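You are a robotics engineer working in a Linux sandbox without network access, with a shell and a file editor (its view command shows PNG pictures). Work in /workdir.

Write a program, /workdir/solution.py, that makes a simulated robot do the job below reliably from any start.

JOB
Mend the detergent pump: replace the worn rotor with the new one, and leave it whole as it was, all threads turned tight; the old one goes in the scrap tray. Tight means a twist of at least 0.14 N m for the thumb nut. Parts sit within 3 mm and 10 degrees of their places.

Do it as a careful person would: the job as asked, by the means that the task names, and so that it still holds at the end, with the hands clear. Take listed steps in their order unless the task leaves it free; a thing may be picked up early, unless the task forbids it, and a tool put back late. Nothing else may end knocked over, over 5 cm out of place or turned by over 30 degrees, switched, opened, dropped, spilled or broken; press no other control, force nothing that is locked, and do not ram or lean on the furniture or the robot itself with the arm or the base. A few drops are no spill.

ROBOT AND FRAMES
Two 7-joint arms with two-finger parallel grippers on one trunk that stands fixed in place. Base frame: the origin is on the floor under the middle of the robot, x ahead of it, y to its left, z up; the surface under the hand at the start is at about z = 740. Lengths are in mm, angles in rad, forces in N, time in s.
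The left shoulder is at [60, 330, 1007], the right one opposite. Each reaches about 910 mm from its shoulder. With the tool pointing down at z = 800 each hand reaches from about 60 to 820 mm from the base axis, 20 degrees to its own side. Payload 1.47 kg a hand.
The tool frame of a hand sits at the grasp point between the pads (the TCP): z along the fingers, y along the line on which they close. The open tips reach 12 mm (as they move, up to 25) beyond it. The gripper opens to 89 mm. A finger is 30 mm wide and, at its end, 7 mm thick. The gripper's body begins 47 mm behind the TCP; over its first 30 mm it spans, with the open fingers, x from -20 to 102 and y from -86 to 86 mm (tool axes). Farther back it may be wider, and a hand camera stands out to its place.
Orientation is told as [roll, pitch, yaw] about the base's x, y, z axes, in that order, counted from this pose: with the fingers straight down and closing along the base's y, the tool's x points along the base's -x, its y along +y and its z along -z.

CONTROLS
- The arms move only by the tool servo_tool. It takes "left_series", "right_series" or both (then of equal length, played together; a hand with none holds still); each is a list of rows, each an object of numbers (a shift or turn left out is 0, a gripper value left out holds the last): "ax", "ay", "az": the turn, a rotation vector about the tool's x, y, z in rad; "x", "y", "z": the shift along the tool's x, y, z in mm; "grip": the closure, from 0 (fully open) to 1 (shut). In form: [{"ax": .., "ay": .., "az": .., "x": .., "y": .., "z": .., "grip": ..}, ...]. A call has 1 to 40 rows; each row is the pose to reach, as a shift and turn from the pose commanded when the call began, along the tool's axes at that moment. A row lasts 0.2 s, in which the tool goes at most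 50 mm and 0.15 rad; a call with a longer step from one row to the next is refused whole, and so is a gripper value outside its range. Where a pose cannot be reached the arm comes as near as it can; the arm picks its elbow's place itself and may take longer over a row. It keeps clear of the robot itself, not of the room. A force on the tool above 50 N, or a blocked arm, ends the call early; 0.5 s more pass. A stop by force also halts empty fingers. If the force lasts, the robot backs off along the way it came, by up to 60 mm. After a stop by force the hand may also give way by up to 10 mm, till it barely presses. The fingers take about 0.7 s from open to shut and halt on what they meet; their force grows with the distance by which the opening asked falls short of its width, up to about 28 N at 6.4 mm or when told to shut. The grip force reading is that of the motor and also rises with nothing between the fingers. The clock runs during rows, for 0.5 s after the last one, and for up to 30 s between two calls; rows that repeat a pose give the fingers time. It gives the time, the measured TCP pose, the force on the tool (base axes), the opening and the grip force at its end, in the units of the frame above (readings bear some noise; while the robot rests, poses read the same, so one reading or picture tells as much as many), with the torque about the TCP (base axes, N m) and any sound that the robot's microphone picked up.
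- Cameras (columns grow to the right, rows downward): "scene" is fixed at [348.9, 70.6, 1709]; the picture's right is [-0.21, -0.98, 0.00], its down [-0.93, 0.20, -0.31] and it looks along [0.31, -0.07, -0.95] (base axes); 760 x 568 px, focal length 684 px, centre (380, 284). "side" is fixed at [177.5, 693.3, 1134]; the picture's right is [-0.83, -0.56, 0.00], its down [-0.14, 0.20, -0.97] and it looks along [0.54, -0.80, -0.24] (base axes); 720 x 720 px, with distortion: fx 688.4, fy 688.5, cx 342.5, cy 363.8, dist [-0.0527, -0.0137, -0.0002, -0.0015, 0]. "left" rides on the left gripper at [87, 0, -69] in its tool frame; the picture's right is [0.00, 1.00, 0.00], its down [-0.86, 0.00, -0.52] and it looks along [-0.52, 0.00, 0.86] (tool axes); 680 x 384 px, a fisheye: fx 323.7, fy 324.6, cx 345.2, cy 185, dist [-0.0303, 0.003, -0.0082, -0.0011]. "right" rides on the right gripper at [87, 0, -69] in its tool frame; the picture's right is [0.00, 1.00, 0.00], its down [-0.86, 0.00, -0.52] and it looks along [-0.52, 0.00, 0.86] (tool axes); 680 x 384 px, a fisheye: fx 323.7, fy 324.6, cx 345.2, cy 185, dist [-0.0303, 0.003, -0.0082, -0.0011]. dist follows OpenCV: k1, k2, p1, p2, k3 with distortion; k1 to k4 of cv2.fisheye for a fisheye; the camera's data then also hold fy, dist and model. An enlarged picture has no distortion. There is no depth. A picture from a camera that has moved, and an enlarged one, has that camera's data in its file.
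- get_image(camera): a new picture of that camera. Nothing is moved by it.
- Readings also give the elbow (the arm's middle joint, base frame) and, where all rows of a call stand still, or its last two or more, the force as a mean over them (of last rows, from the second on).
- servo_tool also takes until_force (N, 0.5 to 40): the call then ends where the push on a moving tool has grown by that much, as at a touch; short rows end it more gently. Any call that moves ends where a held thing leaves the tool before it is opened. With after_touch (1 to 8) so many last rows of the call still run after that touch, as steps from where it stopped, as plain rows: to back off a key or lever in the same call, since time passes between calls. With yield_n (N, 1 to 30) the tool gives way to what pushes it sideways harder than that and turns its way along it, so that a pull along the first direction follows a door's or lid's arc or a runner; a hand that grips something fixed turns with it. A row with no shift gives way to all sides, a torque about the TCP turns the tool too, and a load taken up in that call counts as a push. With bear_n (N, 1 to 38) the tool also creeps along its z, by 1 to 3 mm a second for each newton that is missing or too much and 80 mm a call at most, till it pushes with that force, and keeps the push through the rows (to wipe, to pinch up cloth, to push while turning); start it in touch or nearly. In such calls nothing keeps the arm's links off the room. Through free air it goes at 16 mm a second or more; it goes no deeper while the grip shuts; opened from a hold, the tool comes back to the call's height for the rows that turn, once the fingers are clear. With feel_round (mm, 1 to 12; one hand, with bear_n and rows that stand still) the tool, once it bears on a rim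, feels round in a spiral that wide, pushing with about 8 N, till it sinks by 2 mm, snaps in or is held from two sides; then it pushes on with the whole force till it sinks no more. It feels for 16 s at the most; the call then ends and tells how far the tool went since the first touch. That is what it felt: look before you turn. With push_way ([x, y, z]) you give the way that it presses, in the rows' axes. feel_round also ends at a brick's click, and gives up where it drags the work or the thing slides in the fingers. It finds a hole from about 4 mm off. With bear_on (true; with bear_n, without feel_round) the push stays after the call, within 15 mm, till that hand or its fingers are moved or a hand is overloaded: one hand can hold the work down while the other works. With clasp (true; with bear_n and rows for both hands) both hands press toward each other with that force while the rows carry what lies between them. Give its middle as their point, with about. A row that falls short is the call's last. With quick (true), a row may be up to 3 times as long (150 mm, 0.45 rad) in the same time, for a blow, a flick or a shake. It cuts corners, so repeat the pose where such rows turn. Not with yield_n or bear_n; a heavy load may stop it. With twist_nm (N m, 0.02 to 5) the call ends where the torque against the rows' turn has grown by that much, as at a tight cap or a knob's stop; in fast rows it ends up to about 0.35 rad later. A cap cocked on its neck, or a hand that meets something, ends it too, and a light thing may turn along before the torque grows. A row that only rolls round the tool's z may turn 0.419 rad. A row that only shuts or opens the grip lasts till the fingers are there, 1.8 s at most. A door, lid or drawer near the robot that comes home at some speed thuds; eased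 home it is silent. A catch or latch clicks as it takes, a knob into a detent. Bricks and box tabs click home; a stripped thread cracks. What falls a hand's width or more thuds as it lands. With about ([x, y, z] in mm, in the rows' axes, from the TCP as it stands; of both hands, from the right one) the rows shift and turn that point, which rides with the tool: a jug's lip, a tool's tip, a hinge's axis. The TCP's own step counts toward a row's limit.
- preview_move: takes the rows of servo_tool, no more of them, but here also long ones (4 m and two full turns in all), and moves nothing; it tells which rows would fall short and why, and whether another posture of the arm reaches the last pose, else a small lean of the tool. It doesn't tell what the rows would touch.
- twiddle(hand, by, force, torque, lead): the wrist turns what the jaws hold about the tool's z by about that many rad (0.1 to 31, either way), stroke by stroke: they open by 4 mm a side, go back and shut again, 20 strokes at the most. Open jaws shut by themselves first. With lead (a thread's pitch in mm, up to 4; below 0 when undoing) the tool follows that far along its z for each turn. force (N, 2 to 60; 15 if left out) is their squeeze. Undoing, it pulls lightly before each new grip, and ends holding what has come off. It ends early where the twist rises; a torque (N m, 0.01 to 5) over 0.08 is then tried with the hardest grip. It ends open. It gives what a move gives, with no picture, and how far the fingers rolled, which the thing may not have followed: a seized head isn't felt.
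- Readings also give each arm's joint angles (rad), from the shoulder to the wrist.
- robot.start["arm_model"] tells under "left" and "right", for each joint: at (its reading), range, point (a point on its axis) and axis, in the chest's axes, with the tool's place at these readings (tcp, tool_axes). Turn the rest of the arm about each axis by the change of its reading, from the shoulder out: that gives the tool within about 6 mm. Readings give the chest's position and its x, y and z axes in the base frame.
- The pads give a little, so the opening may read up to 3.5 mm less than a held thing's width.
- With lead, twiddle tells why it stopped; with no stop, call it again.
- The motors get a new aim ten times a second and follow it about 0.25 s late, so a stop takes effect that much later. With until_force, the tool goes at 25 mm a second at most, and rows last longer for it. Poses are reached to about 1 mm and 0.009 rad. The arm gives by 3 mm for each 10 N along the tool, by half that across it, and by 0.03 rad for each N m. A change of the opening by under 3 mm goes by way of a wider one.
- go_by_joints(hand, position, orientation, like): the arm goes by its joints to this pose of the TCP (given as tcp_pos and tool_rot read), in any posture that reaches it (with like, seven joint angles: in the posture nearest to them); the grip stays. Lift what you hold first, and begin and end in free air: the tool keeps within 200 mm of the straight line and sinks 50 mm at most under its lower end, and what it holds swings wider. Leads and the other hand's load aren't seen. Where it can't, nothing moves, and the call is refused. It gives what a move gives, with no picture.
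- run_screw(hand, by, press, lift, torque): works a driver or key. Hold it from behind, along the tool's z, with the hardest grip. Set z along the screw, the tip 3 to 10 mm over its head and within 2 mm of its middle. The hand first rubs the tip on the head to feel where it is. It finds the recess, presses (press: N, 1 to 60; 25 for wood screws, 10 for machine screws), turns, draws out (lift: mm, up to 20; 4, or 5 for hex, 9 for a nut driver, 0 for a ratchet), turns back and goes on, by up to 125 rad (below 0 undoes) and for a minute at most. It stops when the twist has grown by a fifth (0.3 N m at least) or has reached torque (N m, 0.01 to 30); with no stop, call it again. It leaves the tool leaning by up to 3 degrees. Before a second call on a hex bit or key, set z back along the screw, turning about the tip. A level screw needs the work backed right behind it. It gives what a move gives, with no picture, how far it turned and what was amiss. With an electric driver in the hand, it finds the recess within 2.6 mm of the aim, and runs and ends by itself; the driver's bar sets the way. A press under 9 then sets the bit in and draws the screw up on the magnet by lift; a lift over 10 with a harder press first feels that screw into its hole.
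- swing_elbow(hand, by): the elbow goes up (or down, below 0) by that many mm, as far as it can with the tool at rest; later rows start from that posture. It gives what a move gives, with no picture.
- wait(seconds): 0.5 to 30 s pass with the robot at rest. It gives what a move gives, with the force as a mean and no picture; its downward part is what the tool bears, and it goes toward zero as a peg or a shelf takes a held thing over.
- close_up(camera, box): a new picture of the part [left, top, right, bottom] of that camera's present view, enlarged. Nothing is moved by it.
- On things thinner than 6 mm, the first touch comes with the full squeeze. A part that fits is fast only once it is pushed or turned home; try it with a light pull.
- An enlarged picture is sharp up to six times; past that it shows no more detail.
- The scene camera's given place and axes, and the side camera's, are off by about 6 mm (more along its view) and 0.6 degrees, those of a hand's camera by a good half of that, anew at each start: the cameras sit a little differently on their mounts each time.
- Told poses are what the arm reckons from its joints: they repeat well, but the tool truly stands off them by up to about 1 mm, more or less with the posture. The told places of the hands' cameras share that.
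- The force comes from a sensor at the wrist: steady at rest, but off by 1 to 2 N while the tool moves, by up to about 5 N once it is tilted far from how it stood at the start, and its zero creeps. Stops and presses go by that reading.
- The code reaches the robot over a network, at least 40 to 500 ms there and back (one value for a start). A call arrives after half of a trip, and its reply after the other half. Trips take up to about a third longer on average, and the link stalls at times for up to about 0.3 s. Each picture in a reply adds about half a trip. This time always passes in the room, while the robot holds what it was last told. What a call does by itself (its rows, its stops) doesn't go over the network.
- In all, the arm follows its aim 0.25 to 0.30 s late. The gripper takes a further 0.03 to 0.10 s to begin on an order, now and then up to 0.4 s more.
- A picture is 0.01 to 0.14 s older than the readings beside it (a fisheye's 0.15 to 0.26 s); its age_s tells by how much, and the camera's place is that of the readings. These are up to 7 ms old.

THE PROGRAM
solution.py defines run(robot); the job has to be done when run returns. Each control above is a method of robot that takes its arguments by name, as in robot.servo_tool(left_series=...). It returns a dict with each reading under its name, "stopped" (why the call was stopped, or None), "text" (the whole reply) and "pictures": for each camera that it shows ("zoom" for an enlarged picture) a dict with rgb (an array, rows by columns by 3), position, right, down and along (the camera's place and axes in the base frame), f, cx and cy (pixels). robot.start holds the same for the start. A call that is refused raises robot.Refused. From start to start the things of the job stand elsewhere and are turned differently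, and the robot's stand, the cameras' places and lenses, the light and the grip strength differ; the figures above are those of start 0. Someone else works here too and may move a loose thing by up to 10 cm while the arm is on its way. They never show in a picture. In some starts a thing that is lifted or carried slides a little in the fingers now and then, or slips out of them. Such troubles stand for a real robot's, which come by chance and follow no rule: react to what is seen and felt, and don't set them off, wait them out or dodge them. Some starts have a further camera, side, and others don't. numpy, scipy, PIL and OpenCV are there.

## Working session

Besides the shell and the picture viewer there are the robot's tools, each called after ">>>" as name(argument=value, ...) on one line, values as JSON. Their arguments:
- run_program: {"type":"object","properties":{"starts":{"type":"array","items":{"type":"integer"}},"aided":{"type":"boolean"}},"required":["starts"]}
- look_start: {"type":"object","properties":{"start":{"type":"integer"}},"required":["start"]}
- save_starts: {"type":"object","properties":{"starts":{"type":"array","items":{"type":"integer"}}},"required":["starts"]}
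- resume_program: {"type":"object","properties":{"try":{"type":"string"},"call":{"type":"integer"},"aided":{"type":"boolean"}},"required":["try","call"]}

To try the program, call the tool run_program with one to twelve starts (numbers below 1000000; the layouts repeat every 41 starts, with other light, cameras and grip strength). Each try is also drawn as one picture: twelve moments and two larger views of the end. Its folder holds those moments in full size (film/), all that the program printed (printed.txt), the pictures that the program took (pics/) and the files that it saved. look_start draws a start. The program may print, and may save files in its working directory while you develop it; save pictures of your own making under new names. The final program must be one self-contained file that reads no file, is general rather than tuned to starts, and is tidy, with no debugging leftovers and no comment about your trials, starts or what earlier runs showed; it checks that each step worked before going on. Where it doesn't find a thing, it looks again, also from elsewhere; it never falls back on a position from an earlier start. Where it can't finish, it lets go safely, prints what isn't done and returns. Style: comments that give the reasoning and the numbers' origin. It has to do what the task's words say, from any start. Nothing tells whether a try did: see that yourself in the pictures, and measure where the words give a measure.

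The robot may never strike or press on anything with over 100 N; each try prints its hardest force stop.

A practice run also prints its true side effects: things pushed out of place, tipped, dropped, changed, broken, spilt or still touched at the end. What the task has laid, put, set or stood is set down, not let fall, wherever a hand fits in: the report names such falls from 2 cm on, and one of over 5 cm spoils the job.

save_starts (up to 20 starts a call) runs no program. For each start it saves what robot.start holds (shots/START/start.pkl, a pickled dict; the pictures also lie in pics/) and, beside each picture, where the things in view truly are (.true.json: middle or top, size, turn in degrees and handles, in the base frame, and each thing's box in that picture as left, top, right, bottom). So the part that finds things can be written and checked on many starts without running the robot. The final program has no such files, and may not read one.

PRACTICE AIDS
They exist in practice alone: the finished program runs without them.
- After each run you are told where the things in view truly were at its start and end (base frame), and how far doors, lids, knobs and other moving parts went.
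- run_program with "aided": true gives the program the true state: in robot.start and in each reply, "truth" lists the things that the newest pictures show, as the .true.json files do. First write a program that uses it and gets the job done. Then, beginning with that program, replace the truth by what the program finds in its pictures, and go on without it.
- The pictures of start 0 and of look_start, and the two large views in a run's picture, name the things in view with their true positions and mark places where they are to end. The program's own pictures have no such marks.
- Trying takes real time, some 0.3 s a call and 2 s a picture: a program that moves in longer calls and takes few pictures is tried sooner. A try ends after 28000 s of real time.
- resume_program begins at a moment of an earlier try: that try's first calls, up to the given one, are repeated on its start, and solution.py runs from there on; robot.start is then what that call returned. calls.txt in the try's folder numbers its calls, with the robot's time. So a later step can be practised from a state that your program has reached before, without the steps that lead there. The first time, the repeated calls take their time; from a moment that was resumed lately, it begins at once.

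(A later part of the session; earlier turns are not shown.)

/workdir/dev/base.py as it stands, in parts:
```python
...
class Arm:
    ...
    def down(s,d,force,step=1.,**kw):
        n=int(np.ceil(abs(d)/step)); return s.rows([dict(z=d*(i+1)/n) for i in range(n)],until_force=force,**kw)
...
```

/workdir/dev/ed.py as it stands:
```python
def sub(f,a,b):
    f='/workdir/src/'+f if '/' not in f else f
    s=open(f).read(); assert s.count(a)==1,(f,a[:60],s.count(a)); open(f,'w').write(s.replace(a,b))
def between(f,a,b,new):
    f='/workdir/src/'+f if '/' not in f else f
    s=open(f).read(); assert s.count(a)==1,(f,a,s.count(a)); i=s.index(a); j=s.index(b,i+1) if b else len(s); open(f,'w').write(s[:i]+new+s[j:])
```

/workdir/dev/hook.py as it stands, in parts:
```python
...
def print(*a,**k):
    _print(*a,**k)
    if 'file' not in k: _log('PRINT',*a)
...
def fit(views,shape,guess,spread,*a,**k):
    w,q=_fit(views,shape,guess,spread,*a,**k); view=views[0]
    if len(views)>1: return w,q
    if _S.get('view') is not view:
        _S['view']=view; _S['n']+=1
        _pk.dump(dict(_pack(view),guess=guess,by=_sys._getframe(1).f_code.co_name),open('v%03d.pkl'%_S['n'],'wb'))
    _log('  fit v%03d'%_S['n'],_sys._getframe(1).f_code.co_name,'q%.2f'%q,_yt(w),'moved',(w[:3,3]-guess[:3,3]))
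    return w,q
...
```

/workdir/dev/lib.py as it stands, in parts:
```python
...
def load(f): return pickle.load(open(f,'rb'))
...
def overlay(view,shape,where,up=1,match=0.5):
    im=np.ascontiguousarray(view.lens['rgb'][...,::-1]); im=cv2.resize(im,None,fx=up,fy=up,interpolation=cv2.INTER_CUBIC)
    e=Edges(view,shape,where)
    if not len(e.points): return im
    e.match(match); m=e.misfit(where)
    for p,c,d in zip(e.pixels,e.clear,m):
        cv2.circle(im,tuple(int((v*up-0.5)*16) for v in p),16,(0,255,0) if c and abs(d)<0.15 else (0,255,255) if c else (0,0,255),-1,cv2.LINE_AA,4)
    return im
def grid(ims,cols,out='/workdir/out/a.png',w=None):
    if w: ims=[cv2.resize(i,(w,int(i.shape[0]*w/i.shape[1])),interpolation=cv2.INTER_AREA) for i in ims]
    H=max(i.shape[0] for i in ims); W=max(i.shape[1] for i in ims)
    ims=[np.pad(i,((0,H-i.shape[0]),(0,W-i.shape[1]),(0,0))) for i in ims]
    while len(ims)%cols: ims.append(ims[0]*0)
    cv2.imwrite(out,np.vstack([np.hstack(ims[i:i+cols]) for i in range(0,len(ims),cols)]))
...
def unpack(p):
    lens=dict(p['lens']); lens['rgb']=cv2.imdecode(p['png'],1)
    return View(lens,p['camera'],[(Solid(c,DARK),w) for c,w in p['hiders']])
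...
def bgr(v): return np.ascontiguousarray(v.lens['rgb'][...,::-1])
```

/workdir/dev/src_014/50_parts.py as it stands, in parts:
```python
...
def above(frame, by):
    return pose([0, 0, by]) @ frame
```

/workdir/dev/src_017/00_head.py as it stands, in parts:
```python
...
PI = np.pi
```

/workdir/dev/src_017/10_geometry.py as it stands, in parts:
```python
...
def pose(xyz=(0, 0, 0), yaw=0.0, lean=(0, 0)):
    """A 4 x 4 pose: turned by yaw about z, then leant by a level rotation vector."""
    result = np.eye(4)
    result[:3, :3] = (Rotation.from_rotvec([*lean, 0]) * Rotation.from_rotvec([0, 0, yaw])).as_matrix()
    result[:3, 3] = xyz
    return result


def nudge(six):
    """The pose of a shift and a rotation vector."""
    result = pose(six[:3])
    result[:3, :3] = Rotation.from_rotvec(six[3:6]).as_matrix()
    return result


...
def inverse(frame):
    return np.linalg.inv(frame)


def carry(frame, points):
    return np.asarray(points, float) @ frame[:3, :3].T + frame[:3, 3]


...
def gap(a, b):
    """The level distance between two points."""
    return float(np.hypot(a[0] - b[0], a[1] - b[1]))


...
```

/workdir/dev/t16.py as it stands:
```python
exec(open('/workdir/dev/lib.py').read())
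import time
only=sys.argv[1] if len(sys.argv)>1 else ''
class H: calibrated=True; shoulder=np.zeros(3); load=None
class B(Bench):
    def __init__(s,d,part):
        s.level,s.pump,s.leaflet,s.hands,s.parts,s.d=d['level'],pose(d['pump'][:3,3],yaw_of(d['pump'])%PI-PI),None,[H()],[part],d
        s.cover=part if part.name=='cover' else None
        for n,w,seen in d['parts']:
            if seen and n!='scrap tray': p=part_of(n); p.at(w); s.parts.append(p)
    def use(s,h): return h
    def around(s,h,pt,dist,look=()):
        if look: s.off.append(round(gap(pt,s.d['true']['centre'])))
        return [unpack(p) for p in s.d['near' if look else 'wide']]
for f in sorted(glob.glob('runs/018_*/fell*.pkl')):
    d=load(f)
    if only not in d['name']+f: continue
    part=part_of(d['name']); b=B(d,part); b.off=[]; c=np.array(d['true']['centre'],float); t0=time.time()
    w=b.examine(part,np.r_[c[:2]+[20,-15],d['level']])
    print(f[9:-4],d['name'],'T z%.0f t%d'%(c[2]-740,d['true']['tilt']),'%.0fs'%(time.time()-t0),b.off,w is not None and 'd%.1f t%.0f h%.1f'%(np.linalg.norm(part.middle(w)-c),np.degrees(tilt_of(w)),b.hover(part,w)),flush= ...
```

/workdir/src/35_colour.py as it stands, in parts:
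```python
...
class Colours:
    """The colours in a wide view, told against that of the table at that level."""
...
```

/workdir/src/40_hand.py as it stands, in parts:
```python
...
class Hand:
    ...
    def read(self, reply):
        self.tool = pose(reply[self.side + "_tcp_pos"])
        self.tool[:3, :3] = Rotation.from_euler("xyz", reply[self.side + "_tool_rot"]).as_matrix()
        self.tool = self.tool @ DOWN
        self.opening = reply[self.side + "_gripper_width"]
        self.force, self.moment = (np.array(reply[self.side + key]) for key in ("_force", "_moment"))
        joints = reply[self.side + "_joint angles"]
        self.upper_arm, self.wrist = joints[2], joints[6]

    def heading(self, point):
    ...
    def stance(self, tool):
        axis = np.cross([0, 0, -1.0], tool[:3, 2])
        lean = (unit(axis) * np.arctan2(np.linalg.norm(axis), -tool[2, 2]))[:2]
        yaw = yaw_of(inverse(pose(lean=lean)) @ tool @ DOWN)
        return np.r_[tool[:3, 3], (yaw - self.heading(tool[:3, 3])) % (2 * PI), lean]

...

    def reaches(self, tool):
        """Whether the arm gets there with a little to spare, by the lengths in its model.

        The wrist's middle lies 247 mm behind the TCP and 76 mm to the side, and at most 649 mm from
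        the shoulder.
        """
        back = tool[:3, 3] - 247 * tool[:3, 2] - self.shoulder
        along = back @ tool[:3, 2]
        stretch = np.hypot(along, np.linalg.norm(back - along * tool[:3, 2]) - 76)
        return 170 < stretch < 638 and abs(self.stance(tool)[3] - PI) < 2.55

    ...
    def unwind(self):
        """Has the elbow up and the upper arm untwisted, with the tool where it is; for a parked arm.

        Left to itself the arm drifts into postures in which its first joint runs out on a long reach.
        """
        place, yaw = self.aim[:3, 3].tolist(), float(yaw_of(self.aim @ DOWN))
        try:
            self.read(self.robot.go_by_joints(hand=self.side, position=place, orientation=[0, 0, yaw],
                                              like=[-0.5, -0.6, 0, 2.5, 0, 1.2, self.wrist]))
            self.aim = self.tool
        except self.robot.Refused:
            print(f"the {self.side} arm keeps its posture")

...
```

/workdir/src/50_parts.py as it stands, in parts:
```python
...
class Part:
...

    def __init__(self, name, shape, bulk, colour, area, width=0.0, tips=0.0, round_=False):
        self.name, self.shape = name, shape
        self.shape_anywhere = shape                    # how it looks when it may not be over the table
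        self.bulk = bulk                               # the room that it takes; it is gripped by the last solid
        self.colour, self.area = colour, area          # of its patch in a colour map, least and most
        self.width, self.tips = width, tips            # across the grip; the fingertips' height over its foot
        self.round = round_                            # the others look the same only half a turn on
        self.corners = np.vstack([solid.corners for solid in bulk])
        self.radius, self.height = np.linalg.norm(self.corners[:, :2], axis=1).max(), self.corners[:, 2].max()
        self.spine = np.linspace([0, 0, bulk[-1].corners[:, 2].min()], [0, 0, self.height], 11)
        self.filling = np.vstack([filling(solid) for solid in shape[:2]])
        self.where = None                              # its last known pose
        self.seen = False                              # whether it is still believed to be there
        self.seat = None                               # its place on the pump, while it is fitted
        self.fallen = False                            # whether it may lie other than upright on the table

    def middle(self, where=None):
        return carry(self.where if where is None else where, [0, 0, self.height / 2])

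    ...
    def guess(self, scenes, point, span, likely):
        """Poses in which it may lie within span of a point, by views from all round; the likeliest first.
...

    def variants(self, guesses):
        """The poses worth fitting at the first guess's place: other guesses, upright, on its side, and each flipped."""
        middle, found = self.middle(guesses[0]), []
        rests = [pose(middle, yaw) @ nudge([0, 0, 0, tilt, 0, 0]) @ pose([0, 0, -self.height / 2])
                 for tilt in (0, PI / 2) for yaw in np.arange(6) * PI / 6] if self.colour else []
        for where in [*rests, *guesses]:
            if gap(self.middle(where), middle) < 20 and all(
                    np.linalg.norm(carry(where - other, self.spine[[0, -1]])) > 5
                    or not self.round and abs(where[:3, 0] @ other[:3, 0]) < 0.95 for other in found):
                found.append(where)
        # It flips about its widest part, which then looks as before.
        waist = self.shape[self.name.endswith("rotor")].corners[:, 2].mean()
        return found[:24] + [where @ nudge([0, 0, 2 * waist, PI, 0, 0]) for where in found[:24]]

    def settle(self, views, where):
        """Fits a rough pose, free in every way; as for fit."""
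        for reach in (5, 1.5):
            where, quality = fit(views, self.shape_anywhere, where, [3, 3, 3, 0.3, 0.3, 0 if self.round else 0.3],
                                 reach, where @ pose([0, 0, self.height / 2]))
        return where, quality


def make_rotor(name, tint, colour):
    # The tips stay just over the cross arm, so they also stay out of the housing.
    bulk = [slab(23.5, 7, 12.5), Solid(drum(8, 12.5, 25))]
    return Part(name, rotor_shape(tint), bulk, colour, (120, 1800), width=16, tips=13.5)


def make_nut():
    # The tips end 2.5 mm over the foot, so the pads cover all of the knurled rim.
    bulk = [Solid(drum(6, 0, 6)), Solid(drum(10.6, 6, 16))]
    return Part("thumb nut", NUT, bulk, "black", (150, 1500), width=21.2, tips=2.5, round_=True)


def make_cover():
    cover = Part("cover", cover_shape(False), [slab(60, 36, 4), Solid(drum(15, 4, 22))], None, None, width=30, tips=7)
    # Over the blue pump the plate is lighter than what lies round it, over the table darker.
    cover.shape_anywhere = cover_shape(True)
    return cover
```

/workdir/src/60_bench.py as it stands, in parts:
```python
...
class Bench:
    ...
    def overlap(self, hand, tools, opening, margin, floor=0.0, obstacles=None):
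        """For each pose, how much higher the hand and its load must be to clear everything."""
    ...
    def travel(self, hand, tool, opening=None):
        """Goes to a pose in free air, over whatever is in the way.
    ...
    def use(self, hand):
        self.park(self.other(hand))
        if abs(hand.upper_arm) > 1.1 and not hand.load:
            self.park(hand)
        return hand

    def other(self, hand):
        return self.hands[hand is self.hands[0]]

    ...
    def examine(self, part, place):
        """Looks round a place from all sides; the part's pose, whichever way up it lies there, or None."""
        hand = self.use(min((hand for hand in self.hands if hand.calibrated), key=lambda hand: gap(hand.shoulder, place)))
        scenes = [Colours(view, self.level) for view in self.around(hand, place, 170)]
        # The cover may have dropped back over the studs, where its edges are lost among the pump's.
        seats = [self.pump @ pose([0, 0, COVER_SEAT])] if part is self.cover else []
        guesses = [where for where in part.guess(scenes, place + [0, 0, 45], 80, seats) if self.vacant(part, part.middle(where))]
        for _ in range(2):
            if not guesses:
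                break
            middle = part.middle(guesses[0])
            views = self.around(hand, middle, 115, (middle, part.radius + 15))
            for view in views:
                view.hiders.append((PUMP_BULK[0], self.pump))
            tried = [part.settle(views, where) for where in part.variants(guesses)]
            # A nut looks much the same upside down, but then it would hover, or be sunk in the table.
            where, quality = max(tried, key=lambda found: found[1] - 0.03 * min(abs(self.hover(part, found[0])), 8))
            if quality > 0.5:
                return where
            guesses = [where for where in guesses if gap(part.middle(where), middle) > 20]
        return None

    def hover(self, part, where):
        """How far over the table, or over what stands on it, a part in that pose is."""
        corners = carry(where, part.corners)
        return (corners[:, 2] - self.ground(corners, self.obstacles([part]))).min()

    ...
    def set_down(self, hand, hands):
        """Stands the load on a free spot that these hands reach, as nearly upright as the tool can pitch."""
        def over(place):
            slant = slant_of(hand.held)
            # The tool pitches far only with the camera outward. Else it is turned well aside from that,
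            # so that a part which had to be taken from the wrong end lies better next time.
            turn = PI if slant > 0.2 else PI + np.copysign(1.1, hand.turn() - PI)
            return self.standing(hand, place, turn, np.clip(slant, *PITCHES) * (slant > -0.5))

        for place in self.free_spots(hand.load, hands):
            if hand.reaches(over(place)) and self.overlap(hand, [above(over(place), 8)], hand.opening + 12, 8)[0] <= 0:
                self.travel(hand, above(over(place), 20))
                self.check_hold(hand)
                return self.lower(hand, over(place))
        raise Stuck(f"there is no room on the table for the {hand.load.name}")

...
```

View /workdir/out/a.png

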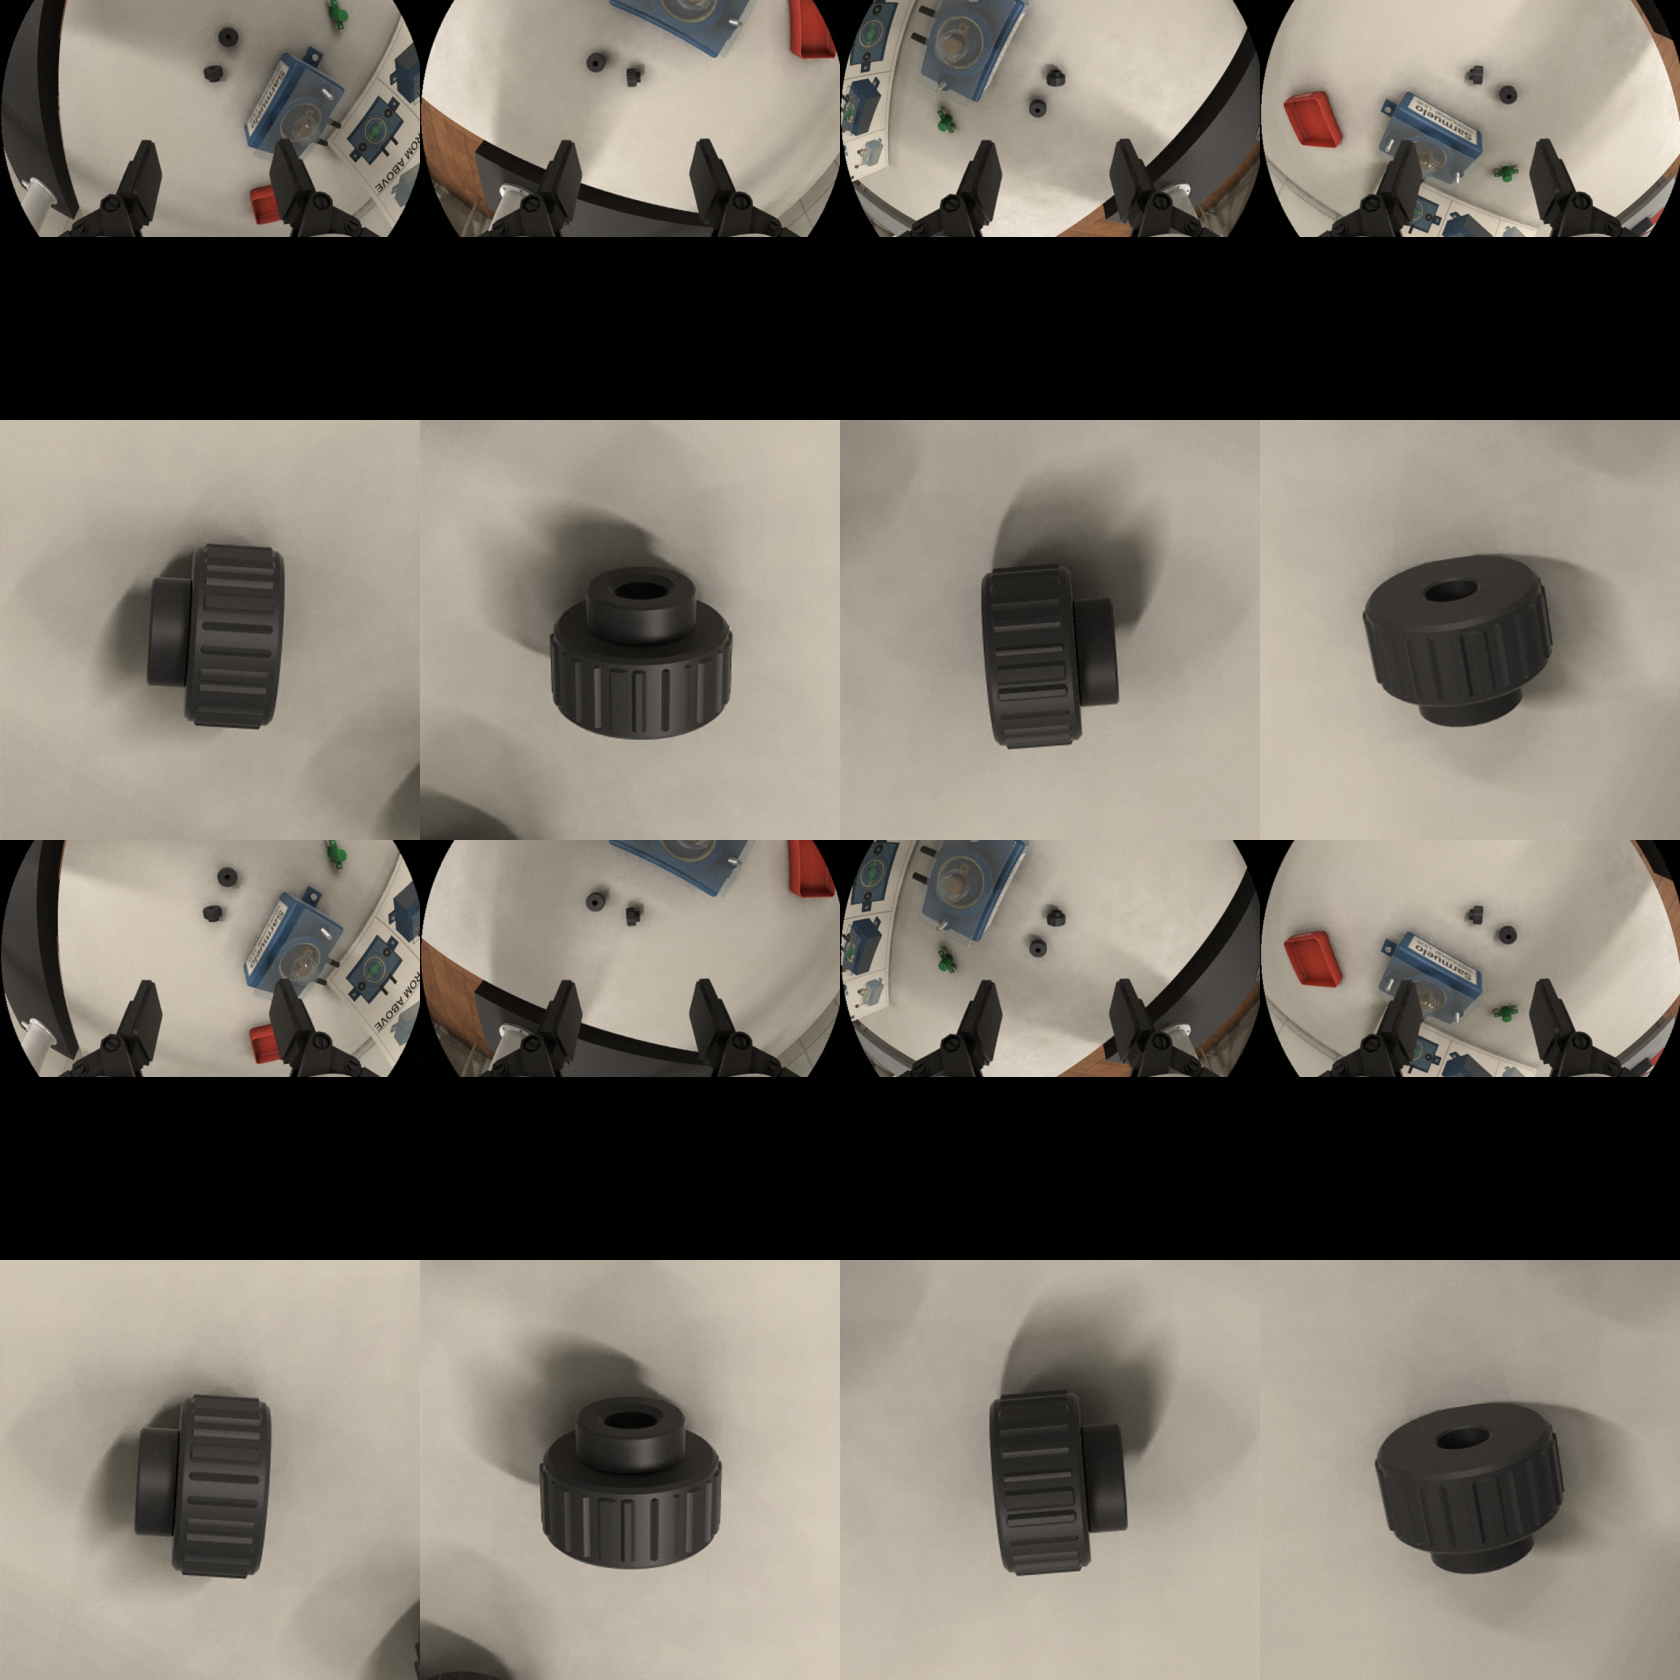

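```bash
cd /workdir && cat > dev/t17.py <<'EOF'
exec(open('/workdir/dev/lib.py').read())
R='runs/019_start17/'
ims=[]
for a,b in ((10,11),(33,34)):
    d=load(R+'e%03d.pkl'%a); e=load(R+'e%03d.pkl'%b)
    part=make_nut(); place=d['args'][0]
    scenes=[Colours(unpack(p),d['level']) for p in d['views']]
    g=[w for w in part.guess(scenes,place+[0,0,45],80,[]) if gap(part.middle(w),[456,260])>16]
    views=[unpack(p) for p in e['views']]
    V=part.variants(g)
    tried=[part.settle(views,w) for w in V]
    print(len(V),part.middle(g[0]))
    for (w,q) in sorted(tried,key=lambda t:-t[1])[:6]: print('q%.2f'%q,part.middle(w),w[:3,2])
    w,q=max(tried,key=lambda t:t[1])
    ims+=[overlay(v,part.shape,w) for v in views]
grid(ims,4,w=420)
EOF
python dev/t17.py
```

```text
12 [458.59 211.79 748.57]
q0.48 [457.55 211.39 753.26] [-0.41  0.58 -0.7 ]
q0.43 [457.44 210.52 750.95] [-0.39  0.91  0.14]
q0.33 [456.05 213.15 748.73] [ 0.2  -0.21  0.96]
q0.33 [458.91 212.28 751.88] [-0.86  0.32 -0.4 ]
q0.31 [455.18 213.74 751.43] [ 0.82 -0.58 -0.04]
q0.29 [456.43 214.43 751.44] [ 0.16 -0.99 -0.01]
14 [456.78 211.89 748.62]
q0.80 [457.9  210.62 751.13] [-0.53  0.85 -0.01]
q0.78 [457.82 210.49 751.11] [-0.51  0.86 -0.01]
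q0.55 [457.73 211.01 751.02] [-0.54  0.84  0.09]
q0.49 [454.8  215.52 751.51] [ 0.54 -0.84 -0.09]
q0.48 [457.59 211.14 753.14] [-0.41  0.58 -0.7 ]
q0.40 [457.43 213.33 753.79] [-0.35 -0.24 -0.9 ]
```

```bash
cd /workdir && cat dev/ed.py && cat > dev/t17.py <<'EOF'
exec(open('/workdir/dev/lib.py').read())
import time
for R,a,b in (('runs/019_start17/',10,11),('runs/019_start17/',33,34),('runs/019_start55/',10,11)):
    d=load(R+'e%03d.pkl'%a); e=load(R+'e%03d.pkl'%b)
    part=make_nut(); place=d['args'][0]
    scenes=[Colours(unpack(p),d['level']) for p in d['views']]
    g=[w for w in part.guess(scenes,place+[0,0,45],80,[]) if gap(part.middle(w),e['args'][0])<16]
    views=[unpack(p) for p in e['views']]
    for seed in range(4):
        rs=np.random.default_rng(seed); sh=pose(rs.normal(0,1.5,3)*(seed>0))
        tried=[(w,0) for w in part.variants([sh@w for w in g])]; t0=time.time(); out=[]
        for keep in (48,6,3):
            tried=sorted((part.settle(views,w) for w,_ in tried[:keep]),key=lambda t:-t[1]); out.append('%.2f'%tried[0][1])
        print(R,a,seed,out,part.middle(tried[0][0]),tried[0][0][:3,2],'%.1fs'%(time.time()-t0))
EOF
python dev/t17.py
```

```text
def sub(f,a,b):
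    f='/workdir/src/'+f if '/' not in f else f
    s=open(f).read(); assert s.count(a)==1,(f,a[:60],s.count(a)); open(f,'w').write(s.replace(a,b))
def between(f,a,b,new):
    f='/workdir/src/'+f if '/' not in f else f
    s=open(f).read(); assert s.count(a)==1,(f,a,s.count(a)); i=s.index(a); j=s.index(b,i+1) if b else len(s); open(f,'w').write(s[:i]+new+s[j:])
runs/019_start17/ 10 0 ['0.48', '0.76', '0.76'] [457.75 210.8  751.24] [-0.52  0.85 -0.01] 5.0s
runs/019_start17/ 10 1 ['0.79', '0.75', '0.75'] [457.75 210.82 751.26] [-0.52  0.85 -0.01] 4.9s
runs/019_start17/ 10 2 ['0.48', '0.48', '0.49'] [457.56 211.42 753.29] [-0.42  0.57 -0.7 ] 5.1s
runs/019_start17/ 10 3 ['0.40', '0.44', '0.48'] [457.53 211.38 753.24] [-0.41  0.58 -0.7 ] 5.3s
runs/019_start17/ 33 0 ['0.80', '0.82', '0.82'] [457.86 210.54 751.09] [-0.52  0.85 -0.02] 5.2s
runs/019_start17/ 33 1 ['0.82', '0.82', '0.83'] [457.87 210.56 751.13] [-0.52  0.85 -0.02] 5.3s
runs/019_start17/ 33 2 ['0.55', '0.56', '0.80'] [457.86 210.56 751.13] [-0.52  0.85 -0.01] 5.7s
runs/019_start17/ 33 3 ['0.55', '0.55', '0.57'] [457.76 210.99 751.03] [-0.54  0.84  0.08] 5.9s
runs/019_start55/ 10 0 ['0.86', '0.86', '0.87'] [459.99 -38.79 749.45] [0.52 0.61 0.6 ] 10.6s
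runs/019_start55/ 10 1 ['0.86', '0.87', '0.86'] [459.99 -38.79 749.45] [0.52 0.61 0.6 ] 10.9s
runs/019_start55/ 10 2 ['0.88', '0.86', '0.86'] [459.99 -38.79 749.46] [0.52 0.61 0.6 ] 10.8s
runs/019_start55/ 10 3 ['0.86', '0.86', '0.86'] [459.99 -38.8  749.48] [0.52 0.61 0.6 ] 11.7s
```

```bash
cd /workdir && cat > dev/t17.py <<'EOF'
exec(open('/workdir/dev/lib.py').read())
import time
from multiprocessing import Pool
def one(a):
    R,a,b,seed=a
    d=load(R+'e%03d.pkl'%a); e=load(R+'e%03d.pkl'%b)
    part=make_nut(); place=d['args'][0]
    scenes=[Colours(unpack(p),d['level']) for p in d['views']]
    g=[w for w in part.guess(scenes,place+[0,0,45],80,[]) if gap(part.middle(w),e['args'][0])<16]
    views=[unpack(p) for p in e['views']]
    rs=np.random.default_rng(seed); sh=pose(rs.normal(0,1.5,3)*(seed>0))
    t0=time.time(); out=[]
    tried=[part.settle(views,w) for w in part.variants([sh@w for w in g])]
    mid=pose([0,0,part.height/2])
    for _ in range(3):
        tried.sort(key=lambda t:-t[1]); out.append('%.2f'%tried[0][1])
        tried+=[part.settle(views,w@mid@nudge(rs.normal(0,1,6)*[1,1,1,.2,.2,0])@inverse(mid)) for w,q in tried[:5] for _ in range(3)]
    tried.sort(key=lambda t:-t[1]); out.append('%.2f'%tried[0][1])
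    return (R,a,seed,out,part.middle(tried[0][0]),tried[0][0][:3,2],'%.1fs'%(time.time()-t0))
with Pool(4) as p:
    for r in p.map(one,[(R,a,b,s) for R,a,b in (('runs/019_start17/',10,11),('runs/019_start17/',33,34)) for s in range(8)]): print(*r)
EOF
nproc; OMP_NUM_THREADS=1 python dev/t17.py
```

```text
2
runs/019_start17/ 10 0 ['0.48', '0.76', '0.77', '0.78'] [457.76 210.8  751.23] [-0.52  0.85 -0.01] 25.4s
runs/019_start17/ 10 1 ['0.79', '0.79', '0.79', '0.79'] [457.73 210.79 751.26] [-0.52  0.86 -0.01] 24.8s
runs/019_start17/ 10 2 ['0.48', '0.62', '0.79', '0.79'] [457.75 210.8  751.27] [-0.52  0.85 -0.01] 24.5s
runs/019_start17/ 10 3 ['0.40', '0.50', '0.50', '0.79'] [457.74 210.79 751.26] [-0.52  0.85 -0.01] 29.4s
runs/019_start17/ 10 4 ['0.48', '0.62', '0.62', '0.62'] [454.81 215.68 751.15] [ 0.51 -0.86  0.03] 26.3s
runs/019_start17/ 10 5 ['0.48', '0.77', '0.79', '0.79'] [457.75 210.79 751.26] [-0.52  0.85 -0.01] 26.9s
runs/019_start17/ 10 6 ['0.48', '0.77', '0.77', '0.77'] [457.76 210.8  751.23] [-0.52  0.85 -0.01] 26.8s
runs/019_start17/ 10 7 ['0.69', '0.76', '0.77', '0.77'] [457.76 210.82 751.25] [-0.52  0.85 -0.01] 25.2s
runs/019_start17/ 33 0 ['0.80', '0.83', '0.83', '0.83'] [457.88 210.55 751.11] [-0.52  0.85 -0.02] 27.7s
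runs/019_start17/ 33 1 ['0.82', '0.82', '0.82', '0.83'] [457.87 210.56 751.12] [-0.52  0.85 -0.02] 28.4s
runs/019_start17/ 33 2 ['0.55', '0.81', '0.82', '0.83'] [457.88 210.57 751.14] [-0.53  0.85 -0.02] 28.5s
runs/019_start17/ 33 3 ['0.55', '0.83', '0.83', '0.83'] [457.88 210.56 751.12] [-0.52  0.85 -0.02] 28.7s
runs/019_start17/ 33 4 ['0.80', '0.83', '0.83', '0.83'] [457.87 210.56 751.13] [-0.52  0.85 -0.02] 28.4s
runs/019_start17/ 33 5 ['0.80', '0.83', '0.83', '0.83'] [457.89 210.57 751.12] [-0.53  0.85 -0.02] 26.4s
runs/019_start17/ 33 6 ['0.82', '0.82', '0.83', '0.83'] [457.88 210.56 751.11] [-0.52  0.85 -0.02] 25.2s
runs/019_start17/ 33 7 ['0.82', '0.84', '0.84', '0.84'] [457.88 210.58 751.16] [-0.53  0.85 -0.02] 24.8s
```

```bash
cd /workdir && cat dev/x2.py dev/build.sh; awk '$1>205 && $1<280' runs/019_start55/log.txt | cut -c1-230 | grep -v ' l [0-9]  \[4.*w 69' | head -40
```

```text
def run(robot):
    robot=_Robot(robot); j=Job(robot); rng=np.random.default_rng(int(abs(robot.start['left_tcp_pos'][0]*100)))
    j.persist(j.survey); j.persist(j.find_loose); h=j.worker; N=[0]
    def collect(part,act,frac):
        _S['drop']=frac
        try: act()
        except Mishap as m: pass
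        _S['drop']=None
        if part.seen: return
        h.rise(max(j.level+150-h.aim[2,3],5)); h.look()
        ts=[t for t in _S['truth'] if 'centre' in t and t['name']=={'cover':'pump cover'}.get(part.name,part.name)]
        if part.round:
            o=[n for n in j.nuts if n is not part][0]; ts.sort(key=lambda t:-gap(t['centre'],o.middle()))
        _log('FELL',part.name,ts[:1])
        if not ts: return
        c=np.array(ts[0]['centre'],float)
        try:
            wide=j.around(h,np.r_[c[:2]+rng.normal(0,15,2),j.level],170)
            near=j.around(h,c,75+part.radius*0.6,(c,part.radius+15))
        except Mishap: return
        N[0]+=1
        _pk.dump(dict(name=part.name,true=min([t for t in _S['truth'] if t['name']==ts[0]['name'] and 'centre' in t],key=lambda t:gap(t['centre'],c)),wide=[_pack(v) for v in wide],near=[_pack(v) for v in near],level=j.level,pump=j.pump,last=part.where,
                      parts=[(p.name,p.where,p.seen) for p in j.parts]),open('fell%d.pkl'%N[0],'wb'))
        part.where=pose(c-[0,0,part.height/2])
    for nut in j.nuts:
        j.undo(h,nut); collect(nut,lambda:j.set_down(h,[h]),rng.uniform(0,0.7))
    j.pick(h,j.cover,True); j.lift_off(h,21)
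    if rng.random()<0.6:
        collect(j.cover,lambda:j.set_down(h,[h]),rng.uniform(0.05,0.55))
    else:
        j.set_down(h,[h]); j.pick(h,j.worn,True); j.shaft=pose(j.worn.seat[:3,3],yaw_of(j.worn.where)); j.lift_off(h,17)
        collect(j.worn,lambda:j.travel(h,above(j.drop_pose(h),34)),rng.uniform(0.0,0.25))
        j.take(j.new,h)
        collect(j.new,lambda:j.travel(h,j.holding_at(h,above(j.shaft,24))),rng.uniform(0.5,0.8))
#!/bin/bash
cd /workdir
if [ "$1" = final ]; then cat src/*.py > solution.py; else cat src/*.py dev/hook.py $1 > solution.py; fi
python -m py_compile solution.py && wc -l solution.py
 206.4 c96    . l 14  [619.6, 13.0, 834.1] j [ 1.18  1.06 -1.1   1.34  0.94  1.29  2.8 ] w 20.7 F [-0.8, 0.2, 2.8] M [-0.01, -0.04, 0.0]  
 207.8 c97    . l 4 {'until_force': 5} [619.0, 13.0, 837.8] j [ 1.18  1.05 -1.1   1.34  0.94  1.3   2.8 ] w 20.7 F [0.2, 0.4, 0.2] M [-0.06, 0.02, 0.0]  
 209.5 c98    . l 5 {'until_force': 14} [619.0, 13.3, 847.5] j [ 1.18  1.04 -1.1   1.33  0.92  1.31  2.8 ] w 20.7 F [0.1, 0.5, 0.1] M [-0.08, 0.02, -0.02]  
 214.5 c99    . l 22  [488.5, 18.9, 796.9] j [ 1.4   0.62 -0.85  1.96  0.63  0.84  0.7 ] w 0.0 F [-0.7, 0.3, -0.1] M [-0.06, -0.1, -0.01] stopped in row 22 (left hand): the held thing left the tool; the commanded pose is now the m
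 214.5 c99 MISHAP the thumb nut slipped out of the fingers [('new rotor', [557.0, -117.0, 753.0], -15.0, 0), ('pump cover', [620.0, 60.0, 809.0], -90.0, 0), ('thumb nut', [505.0, 115.0, 748.0], -141.0, 0), ('thumb nut', [461.0, -3
 214.5 c99 PRINT the thumb nut slipped out of the fingers; trying again
 216.1 c100    . l 5  [488.7, 19.5, 869.5] j [ 1.47  0.49 -0.95  1.92  0.48  0.97  0.79] w 0.0 F [0.3, -0.1, 0.6] M [0.01, 0.05, -0.01]  
 217.8 c101    . l 5  [456.5, 43.1, 929.5] j [ 1.71  0.23 -1.15  2.03  0.25  1.03  0.94] w 88.7 F [0.1, 0.6, 0.5] M [-0.1, 0.02, 0.0]  
 221.8 c103    . l 15  [319.2, 479.9, 990.8] j [ 0.65 -1.03 -0.82  2.46 -0.68  1.54  1.81] w 88.7 F [0.1, 0.0, 0.8] M [-0.01, 0.01, 0.0]  
 223.4 c104 GO left [-0.079, -0.656, -0.361, 2.512, -0.23, 1.264, 1.344]
 227.6 c105    . l 17  [462.5, -36.6, 909.3] j [ 0.47  0.31  0.3   1.83 -0.1   1.01  2.31] w 69.5 F [0.1, 0.1, 0.7] M [-0.03, 0.03, 0.0]  
 243.9 c120 EXAM e011 thumb nut [461.53 -36.24 739.1 ] [455.8 -43.6 744.7] y148.2 t53.2 | T [461.0, -39.0] z733.0 y-96.0 t54
 243.9 c120 HUNT thumb nut [455.8 -43.6 744.7] y148.2 t53.2 | T [461.0, -39.0] z733.0 y-96.0 t54
 243.9 c120 PICK left thumb nut any fallen [455.8 -43.6 744.7] y148.2 t53.2 (array([467.76, -29.75, 769.45,   1.58,  -0.45,   0.39]), 45.2, 'slant -0.33')
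 258.4 c121    . l 24  [466.1, -32.1, 831.1] j [-0.12  0.61  0.78  1.88  0.05  0.86 -0.83] w 44.8 F [0.8, 0.9, 0.7] M [-0.12, 0.07, 0.0]  
 260.8 c122    . l 9  [467.9, -29.3, 822.2] j [-0.34  0.84  1.02  1.86 -0.12  0.88 -1.66] w 44.8 F [1.5, 0.8, 0.8] M [-0.06, 0.14, -0.04]  
 262.3 c123    . l 4  [467.8, -30.0, 796.3] j [-0.31  0.88  0.98  1.86 -0.14  0.84 -1.67] w 44.8 F [1.2, 0.9, 0.7] M [-0.09, 0.09, -0.03]  
 265.1 c124    . l 11 {'until_force': 5} [467.7, -29.7, 769.3] j [-0.28  0.93  0.94  1.86 -0.17  0.8  -1.69] w 44.8 F [1.2, 0.7, 0.7] M [-0.06, 0.09, -0.05]  
 266.4 c125    . l 1  [467.7, -29.7, 769.4] j [-0.28  0.93  0.94  1.86 -0.17  0.8  -1.69] w 20.3 F [1.3, 0.4, 0.6] M [-0.02, 0.13, -0.07]  
 267.4 c126    . l 2 {'until_force': 14} [467.8, -29.8, 773.2] j [-0.29  0.92  0.94  1.86 -0.17  0.8  -1.68] w 20.3 F [1.3, 1.0, 0.5] M [-0.1, 0.12, -0.04]  
 271.0 c127    . l 14  [503.4, 28.0, 789.2] j [ 0.28  0.63  0.48  1.76 -0.61  1.08 -0.61] w 20.3 F [-0.5, 1.0, 0.6] M [-0.18, -0.06, -0.03]  
 271.0 c128   fit v012 check_hold q0.07 [504.3  35.5 759.2] y83.4 t1.6 moved [-0.04 -0.5  -0.27]
 271.0 c128   fit v012 check_hold q0.78 [504.1  34.6 762.3] y83.5 t3.8 moved [ 0.09  2.46 -0.77]
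 271.0 c128 HOLD thumb nut [ -1.6   0.  -27.6] y0.0 t21.1 at [504.1  34.6 762.3] y83.5 t3.8 | T [505.0, 35.0] z761.0 y-74.0 t4
 272.8 c129    . l 4  [502.9, 29.1, 772.2] j [ 0.29  0.66  0.47  1.76 -0.62  1.05 -0.6 ] w 20.3 F [-0.4, 0.7, 0.7] M [-0.14, -0.04, -0.01]  
 274.9 c130    . l 14 {'until_force': 3} [503.2, 28.8, 768.7] j [ 0.29  0.67  0.47  1.76 -0.63  1.04 -0.6 ] w 20.3 F [-0.4, 0.7, 1.2] M [-0.12, -0.03, -0.03] stopped in row 7 (left hand): the force on the tool changed by as much a
 275.9 c131    . l 1  [503.2, 28.8, 768.6] j [ 0.29  0.67  0.47  1.76 -0.63  1.04 -0.6 ] w 33.6 F [-0.6, 0.8, 0.4] M [-0.14, -0.06, -0.02]  
 277.3 c132    . l 4  [502.1, 20.1, 795.7] j [ 0.3   0.63  0.48  1.74 -0.6   1.1  -0.61] w 33.6 F [-0.4, 0.5, 0.0] M [-0.07, -0.04, -0.02]  
 277.3 c132 STEP take_off ['cover']
 277.3 c132 PICK left cover straight  [619.3  60.6 797.1] y-89.9 t0.0 (array([619.3 ,  60.64, 829.  ,   2.02,   0.  ,   0.  ]), 46, 'slant -0.00')
 279.5 c133    . l 7  [619.0, 60.9, 874.5] j [ 0.05  0.66  0.54  1.48 -0.36  1.1  -0.92] w 45.6 F [-0.1, 0.5, 0.1] M [-0.07, -0.01, 0.0]  
```

```bash
cd /workdir && cp -r src dev/src_019 && python - <<'EOF'
exec(open('dev/ed.py').read())
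# --- fitting fallen parts: shake the best fits
between('50_parts.py','    def variants(self','def make_rotor','''    def variants(self, guesses):
        """The poses worth fitting at the first guess's place: upright, on its side, and the other guesses there."""
        middle, found = self.middle(guesses[0]), []
        rests = [pose(middle, yaw) @ nudge([0, 0, 0, tilt, 0, 0]) @ pose([0, 0, -self.height / 2])
                 for tilt in (0, PI / 2) for yaw in np.arange(6) * PI / 6] if self.colour else []
        for where in [*rests, *guesses]:
            if gap(self.middle(where), middle) < 20 and not any(self.alike(where, other) for other in found):
                found.append(where)
        return found[:24] + [self.flipped(where) for where in found[:24]]

    def alike(self, where, other):
        return (np.linalg.norm(carry(where - other, self.spine[[0, -1]])) < 5
                and (self.round or abs(where[:3, 0] @ other[:3, 0]) > 0.95))

    def flipped(self, where):
        """The pose turned over about its widest part, which then looks as before."""
        return where @ nudge([0, 0, 2 * self.waist, PI, 0, 0])

    def settle(self, views, guesses, merit):
        """The best fit to some close views near the first guess, free in every way; as for fit.

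        A fit may catch on a shadow, so the best ones by merit are shaken, also flipped, and fitted again.
        """
        random, middle = np.random.default_rng(0), pose([0, 0, self.height / 2])
        shake = np.array([1, 1, 1, 2 / self.radius, 2 / self.radius, 0])
        spread = [3, 3, 3, 0.3, 0.3, 0 if self.round else 0.3]
        starts, tried = self.variants(guesses), []
        for _ in range(4):
            for where in starts:
                for reach in (5, 1.5):
                    where, quality = fit(views, self.shape_anywhere, where, spread, reach, where @ middle)
                tried.append((where, quality))
            tried.sort(key=lambda found: -merit(*found))
            starts = [start @ middle @ nudge(random.normal(0, size, 6) * shake) @ inverse(middle)
                      for where, _ in tried[:4]
                      for start, size in ((where, 0.5), (where, 1), (where, 1.5), (self.flipped(where), 0.3))]
        return tried[0]


''')
sub('50_parts.py','width=0.0, tips=0.0, round_=False):','width=0.0, tips=0.0, waist=0.0, round_=False):')
sub('50_parts.py','''        self.round = round_ ''','''        self.waist = waist                             # the height of its widest part
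        self.round = round_ ''')
sub('50_parts.py','width=16, tips=13.5)','width=16, tips=13.5, waist=11)')
sub('50_parts.py','width=21.2, tips=2.5, round_=True)','width=21.2, tips=2.5, waist=11, round_=True)')
sub('50_parts.py','width=30, tips=7)','width=30, tips=7, waist=2)')
sub('60_bench.py','''            tried = [part.settle(views, where) for where in part.variants(guesses)]
            # A nut looks much the same upside down, but then it would hover, or be sunk in the table.
            where, quality = max(tried, key=lambda found: found[1] - 0.03 * min(abs(self.hover(part, found[0])), 8))
''','''            # A nut looks much the same upside down, but then it would hover, or be sunk in the table.
            where, quality = part.settle(views, guesses, lambda where, quality: quality - 0.03 * min(abs(self.hover(part, where)), 8))
''')
# --- postures
sub('40_hand.py','''        self.upper_arm, self.wrist = joints[2], joints[6]
''','''        self.wrist = joints[6]
        self.twisted = abs(joints[2]) > 1.1 or joints[5] < 0        # the upper arm, or the wrist bent back
''')
sub('40_hand.py','''like=[-0.5, -0.6, 0, 2.5, 0, 1.2, self.wrist]))''','''like=[-0.5, -0.6, 0, 2.5, 0, 1.2, wrist]))''')
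sub('40_hand.py','''        try:
            self.read(self.robot.go_by''','''        wrist = float(self.sign * (self.stance(self.aim)[3] - PI))
        try:
            self.read(self.robot.go_by''')
sub('60_bench.py','if abs(hand.upper_arm) > 1.1 and not hand.load:','if hand.twisted and not hand.load:')
sub('40_hand.py','def reaches(self, tool):','def reaches(self, tool, least=170):')
sub('40_hand.py','return 170 < stretch','return least < stretch')
sub('60_bench.py','''            if hand.reaches(over(place)) and self.overlap(hand, [above(over(place), 8)], hand.opening + 12, 8)[0] <= 0:
                self.travel(hand, above(over(place), 20))
''','''            tool = over(place)
            # Pitched near the shoulder, the arm would fold up and swing its elbow down.
            least = 170 if tool[2, 2] < -0.9 else 340
            if hand.reaches(tool, least) and self.overlap(hand, [above(tool, 8)], hand.opening + 12, 8)[0] <= 0:
                self.travel(hand, above(tool, 20))
''')
EOF
grep -n upper_arm src/*.py dev/hook.py; time python dev/t16.py
```

```text
start16/fell1 thumb nut T z8 t180 17s [1] d0.9 t179 h0.9
start16/fell2 thumb nut T z8 t180 18s [2] d1.1 t179 h1.1
start16/fell3 cover T z23 t12 25s [0] d1.1 t12 h1.1
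start17/fell1 thumb nut T z76 t0 21s [1] d0.3 t0 h6.4
start17/fell2 thumb nut T z10 t90 21s [1] d0.7 t90 h0.3
start18/fell1 thumb nut T z8 t0 21s [5] d0.4 t1 h0.3
start18/fell2 cover T z17 t6 24s [1] d1.1 t6 h1.5
start19/fell1 thumb nut T z70 t0 16s [1] d0.6 t1 h-0.0
start19/fell2 thumb nut T z8 t0 18s [2] d0.4 t0 h0.1
start19/fell3 worn rotor T z57 t109 27s [2] d1.6 t109 h-13.9
start41/fell1 thumb nut T z10 t54 21s [1] d0.7 t53 h0.6
start41/fell2 thumb nut T z8 t0 17s [3] d0.7 t0 h0.4
start41/fell3 cover T z11 t180 21s [1] d0.7 t180 h1.1
start42/fell1 thumb nut T z8 t0 19s [2] d0.7 t0 h0.5
start42/fell2 thumb nut T z8 t180 16s [2] d1.4 t179 h1.3
start42/fell3 cover T z11 t180 25s [0] d1.4 t180 h1.2
start43/fell1 thumb nut T z10 t54 19s [1] d0.8 t53 h0.8
start43/fell2 thumb nut T z8 t180 11s [53] False
start43/fell3 cover T z69 t0 16s [0] d1.3 t0 h5.1
start44/fell1 thumb nut T z8 t0 20s [3] d1.0 t0 h0.1
start44/fell2 thumb nut T z8 t0 18s [3] d0.6 t0 h0.4
start44/fell3 worn rotor T z12 t180 23s [2] d1.7 t180 h1.2
start44/fell4 new rotor T z8 t89 27s [2] d1.1 t89 h1.1
start45/fell1 thumb nut T z76 t0 19s [2] d0.3 t0 h6.3
start45/fell2 thumb nut T z8 t0 18s [3] d0.4 t0 h0.2
start45/fell3 cover T z19 t8 22s [1] d1.3 t8 h1.3
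start46/fell1 thumb nut T z70 t0 17s [1] d0.6 t0 h0.6
start46/fell2 thumb nut T z8 t0 17s [3] d0.9 t0 h1.0
start47/fell1 thumb nut T z70 t0 17s [1] d0.4 t1 h0.4
Still running in the background as job /tmp/bash_jobs.1000/97cf26393637 (pid 5673).
```

```bash
cd /workdir && cat > dev/t18.py <<'EOF'
exec(open('/workdir/dev/lib.py').read())
ims=[]
for f in sorted(glob.glob('runs/018_*/fell*.pkl')):
    d=load(f)
    if 'rotor' in d['name']:
        print(f,d['name'],d['true']['centre'],d['true']['tilt'],d['pump'][:3,3])
        ims+=[bgr(unpack(p)) for p in d['near']]
grid(ims,8,w=210)
EOF
python dev/t18.py; cat /tmp/bash_jobs.1000/97cf26393637/stdout | tail -8
```

```text
runs/018_start19/fell3.pkl worn rotor [619.0, 146.0, 797.0] 109 [619.85 159.93 739.7 ]
runs/018_start44/fell3.pkl worn rotor [568.0, 211.0, 752.0] 180 [620.47 259.15 739.4 ]
runs/018_start44/fell4.pkl new rotor [553.0, 162.0, 748.0] 89 [620.47 259.15 739.4 ]
start45/fell1 thumb nut T z76 t0 19s [2] d0.3 t0 h6.3
start45/fell2 thumb nut T z8 t0 18s [3] d0.4 t0 h0.2
start45/fell3 cover T z19 t8 22s [1] d1.3 t8 h1.3
start46/fell1 thumb nut T z70 t0 17s [1] d0.6 t0 h0.6
start46/fell2 thumb nut T z8 t0 17s [3] d0.9 t0 h1.0
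start47/fell1 thumb nut T z70 t0 17s [1] d0.4 t1 h0.4
start47/fell2 thumb nut T z10 t54 21s [2] d0.4 t54 h0.4
start47/fell3 cover T z12 t176 19s [1] d1.0 t176 h1.1
```

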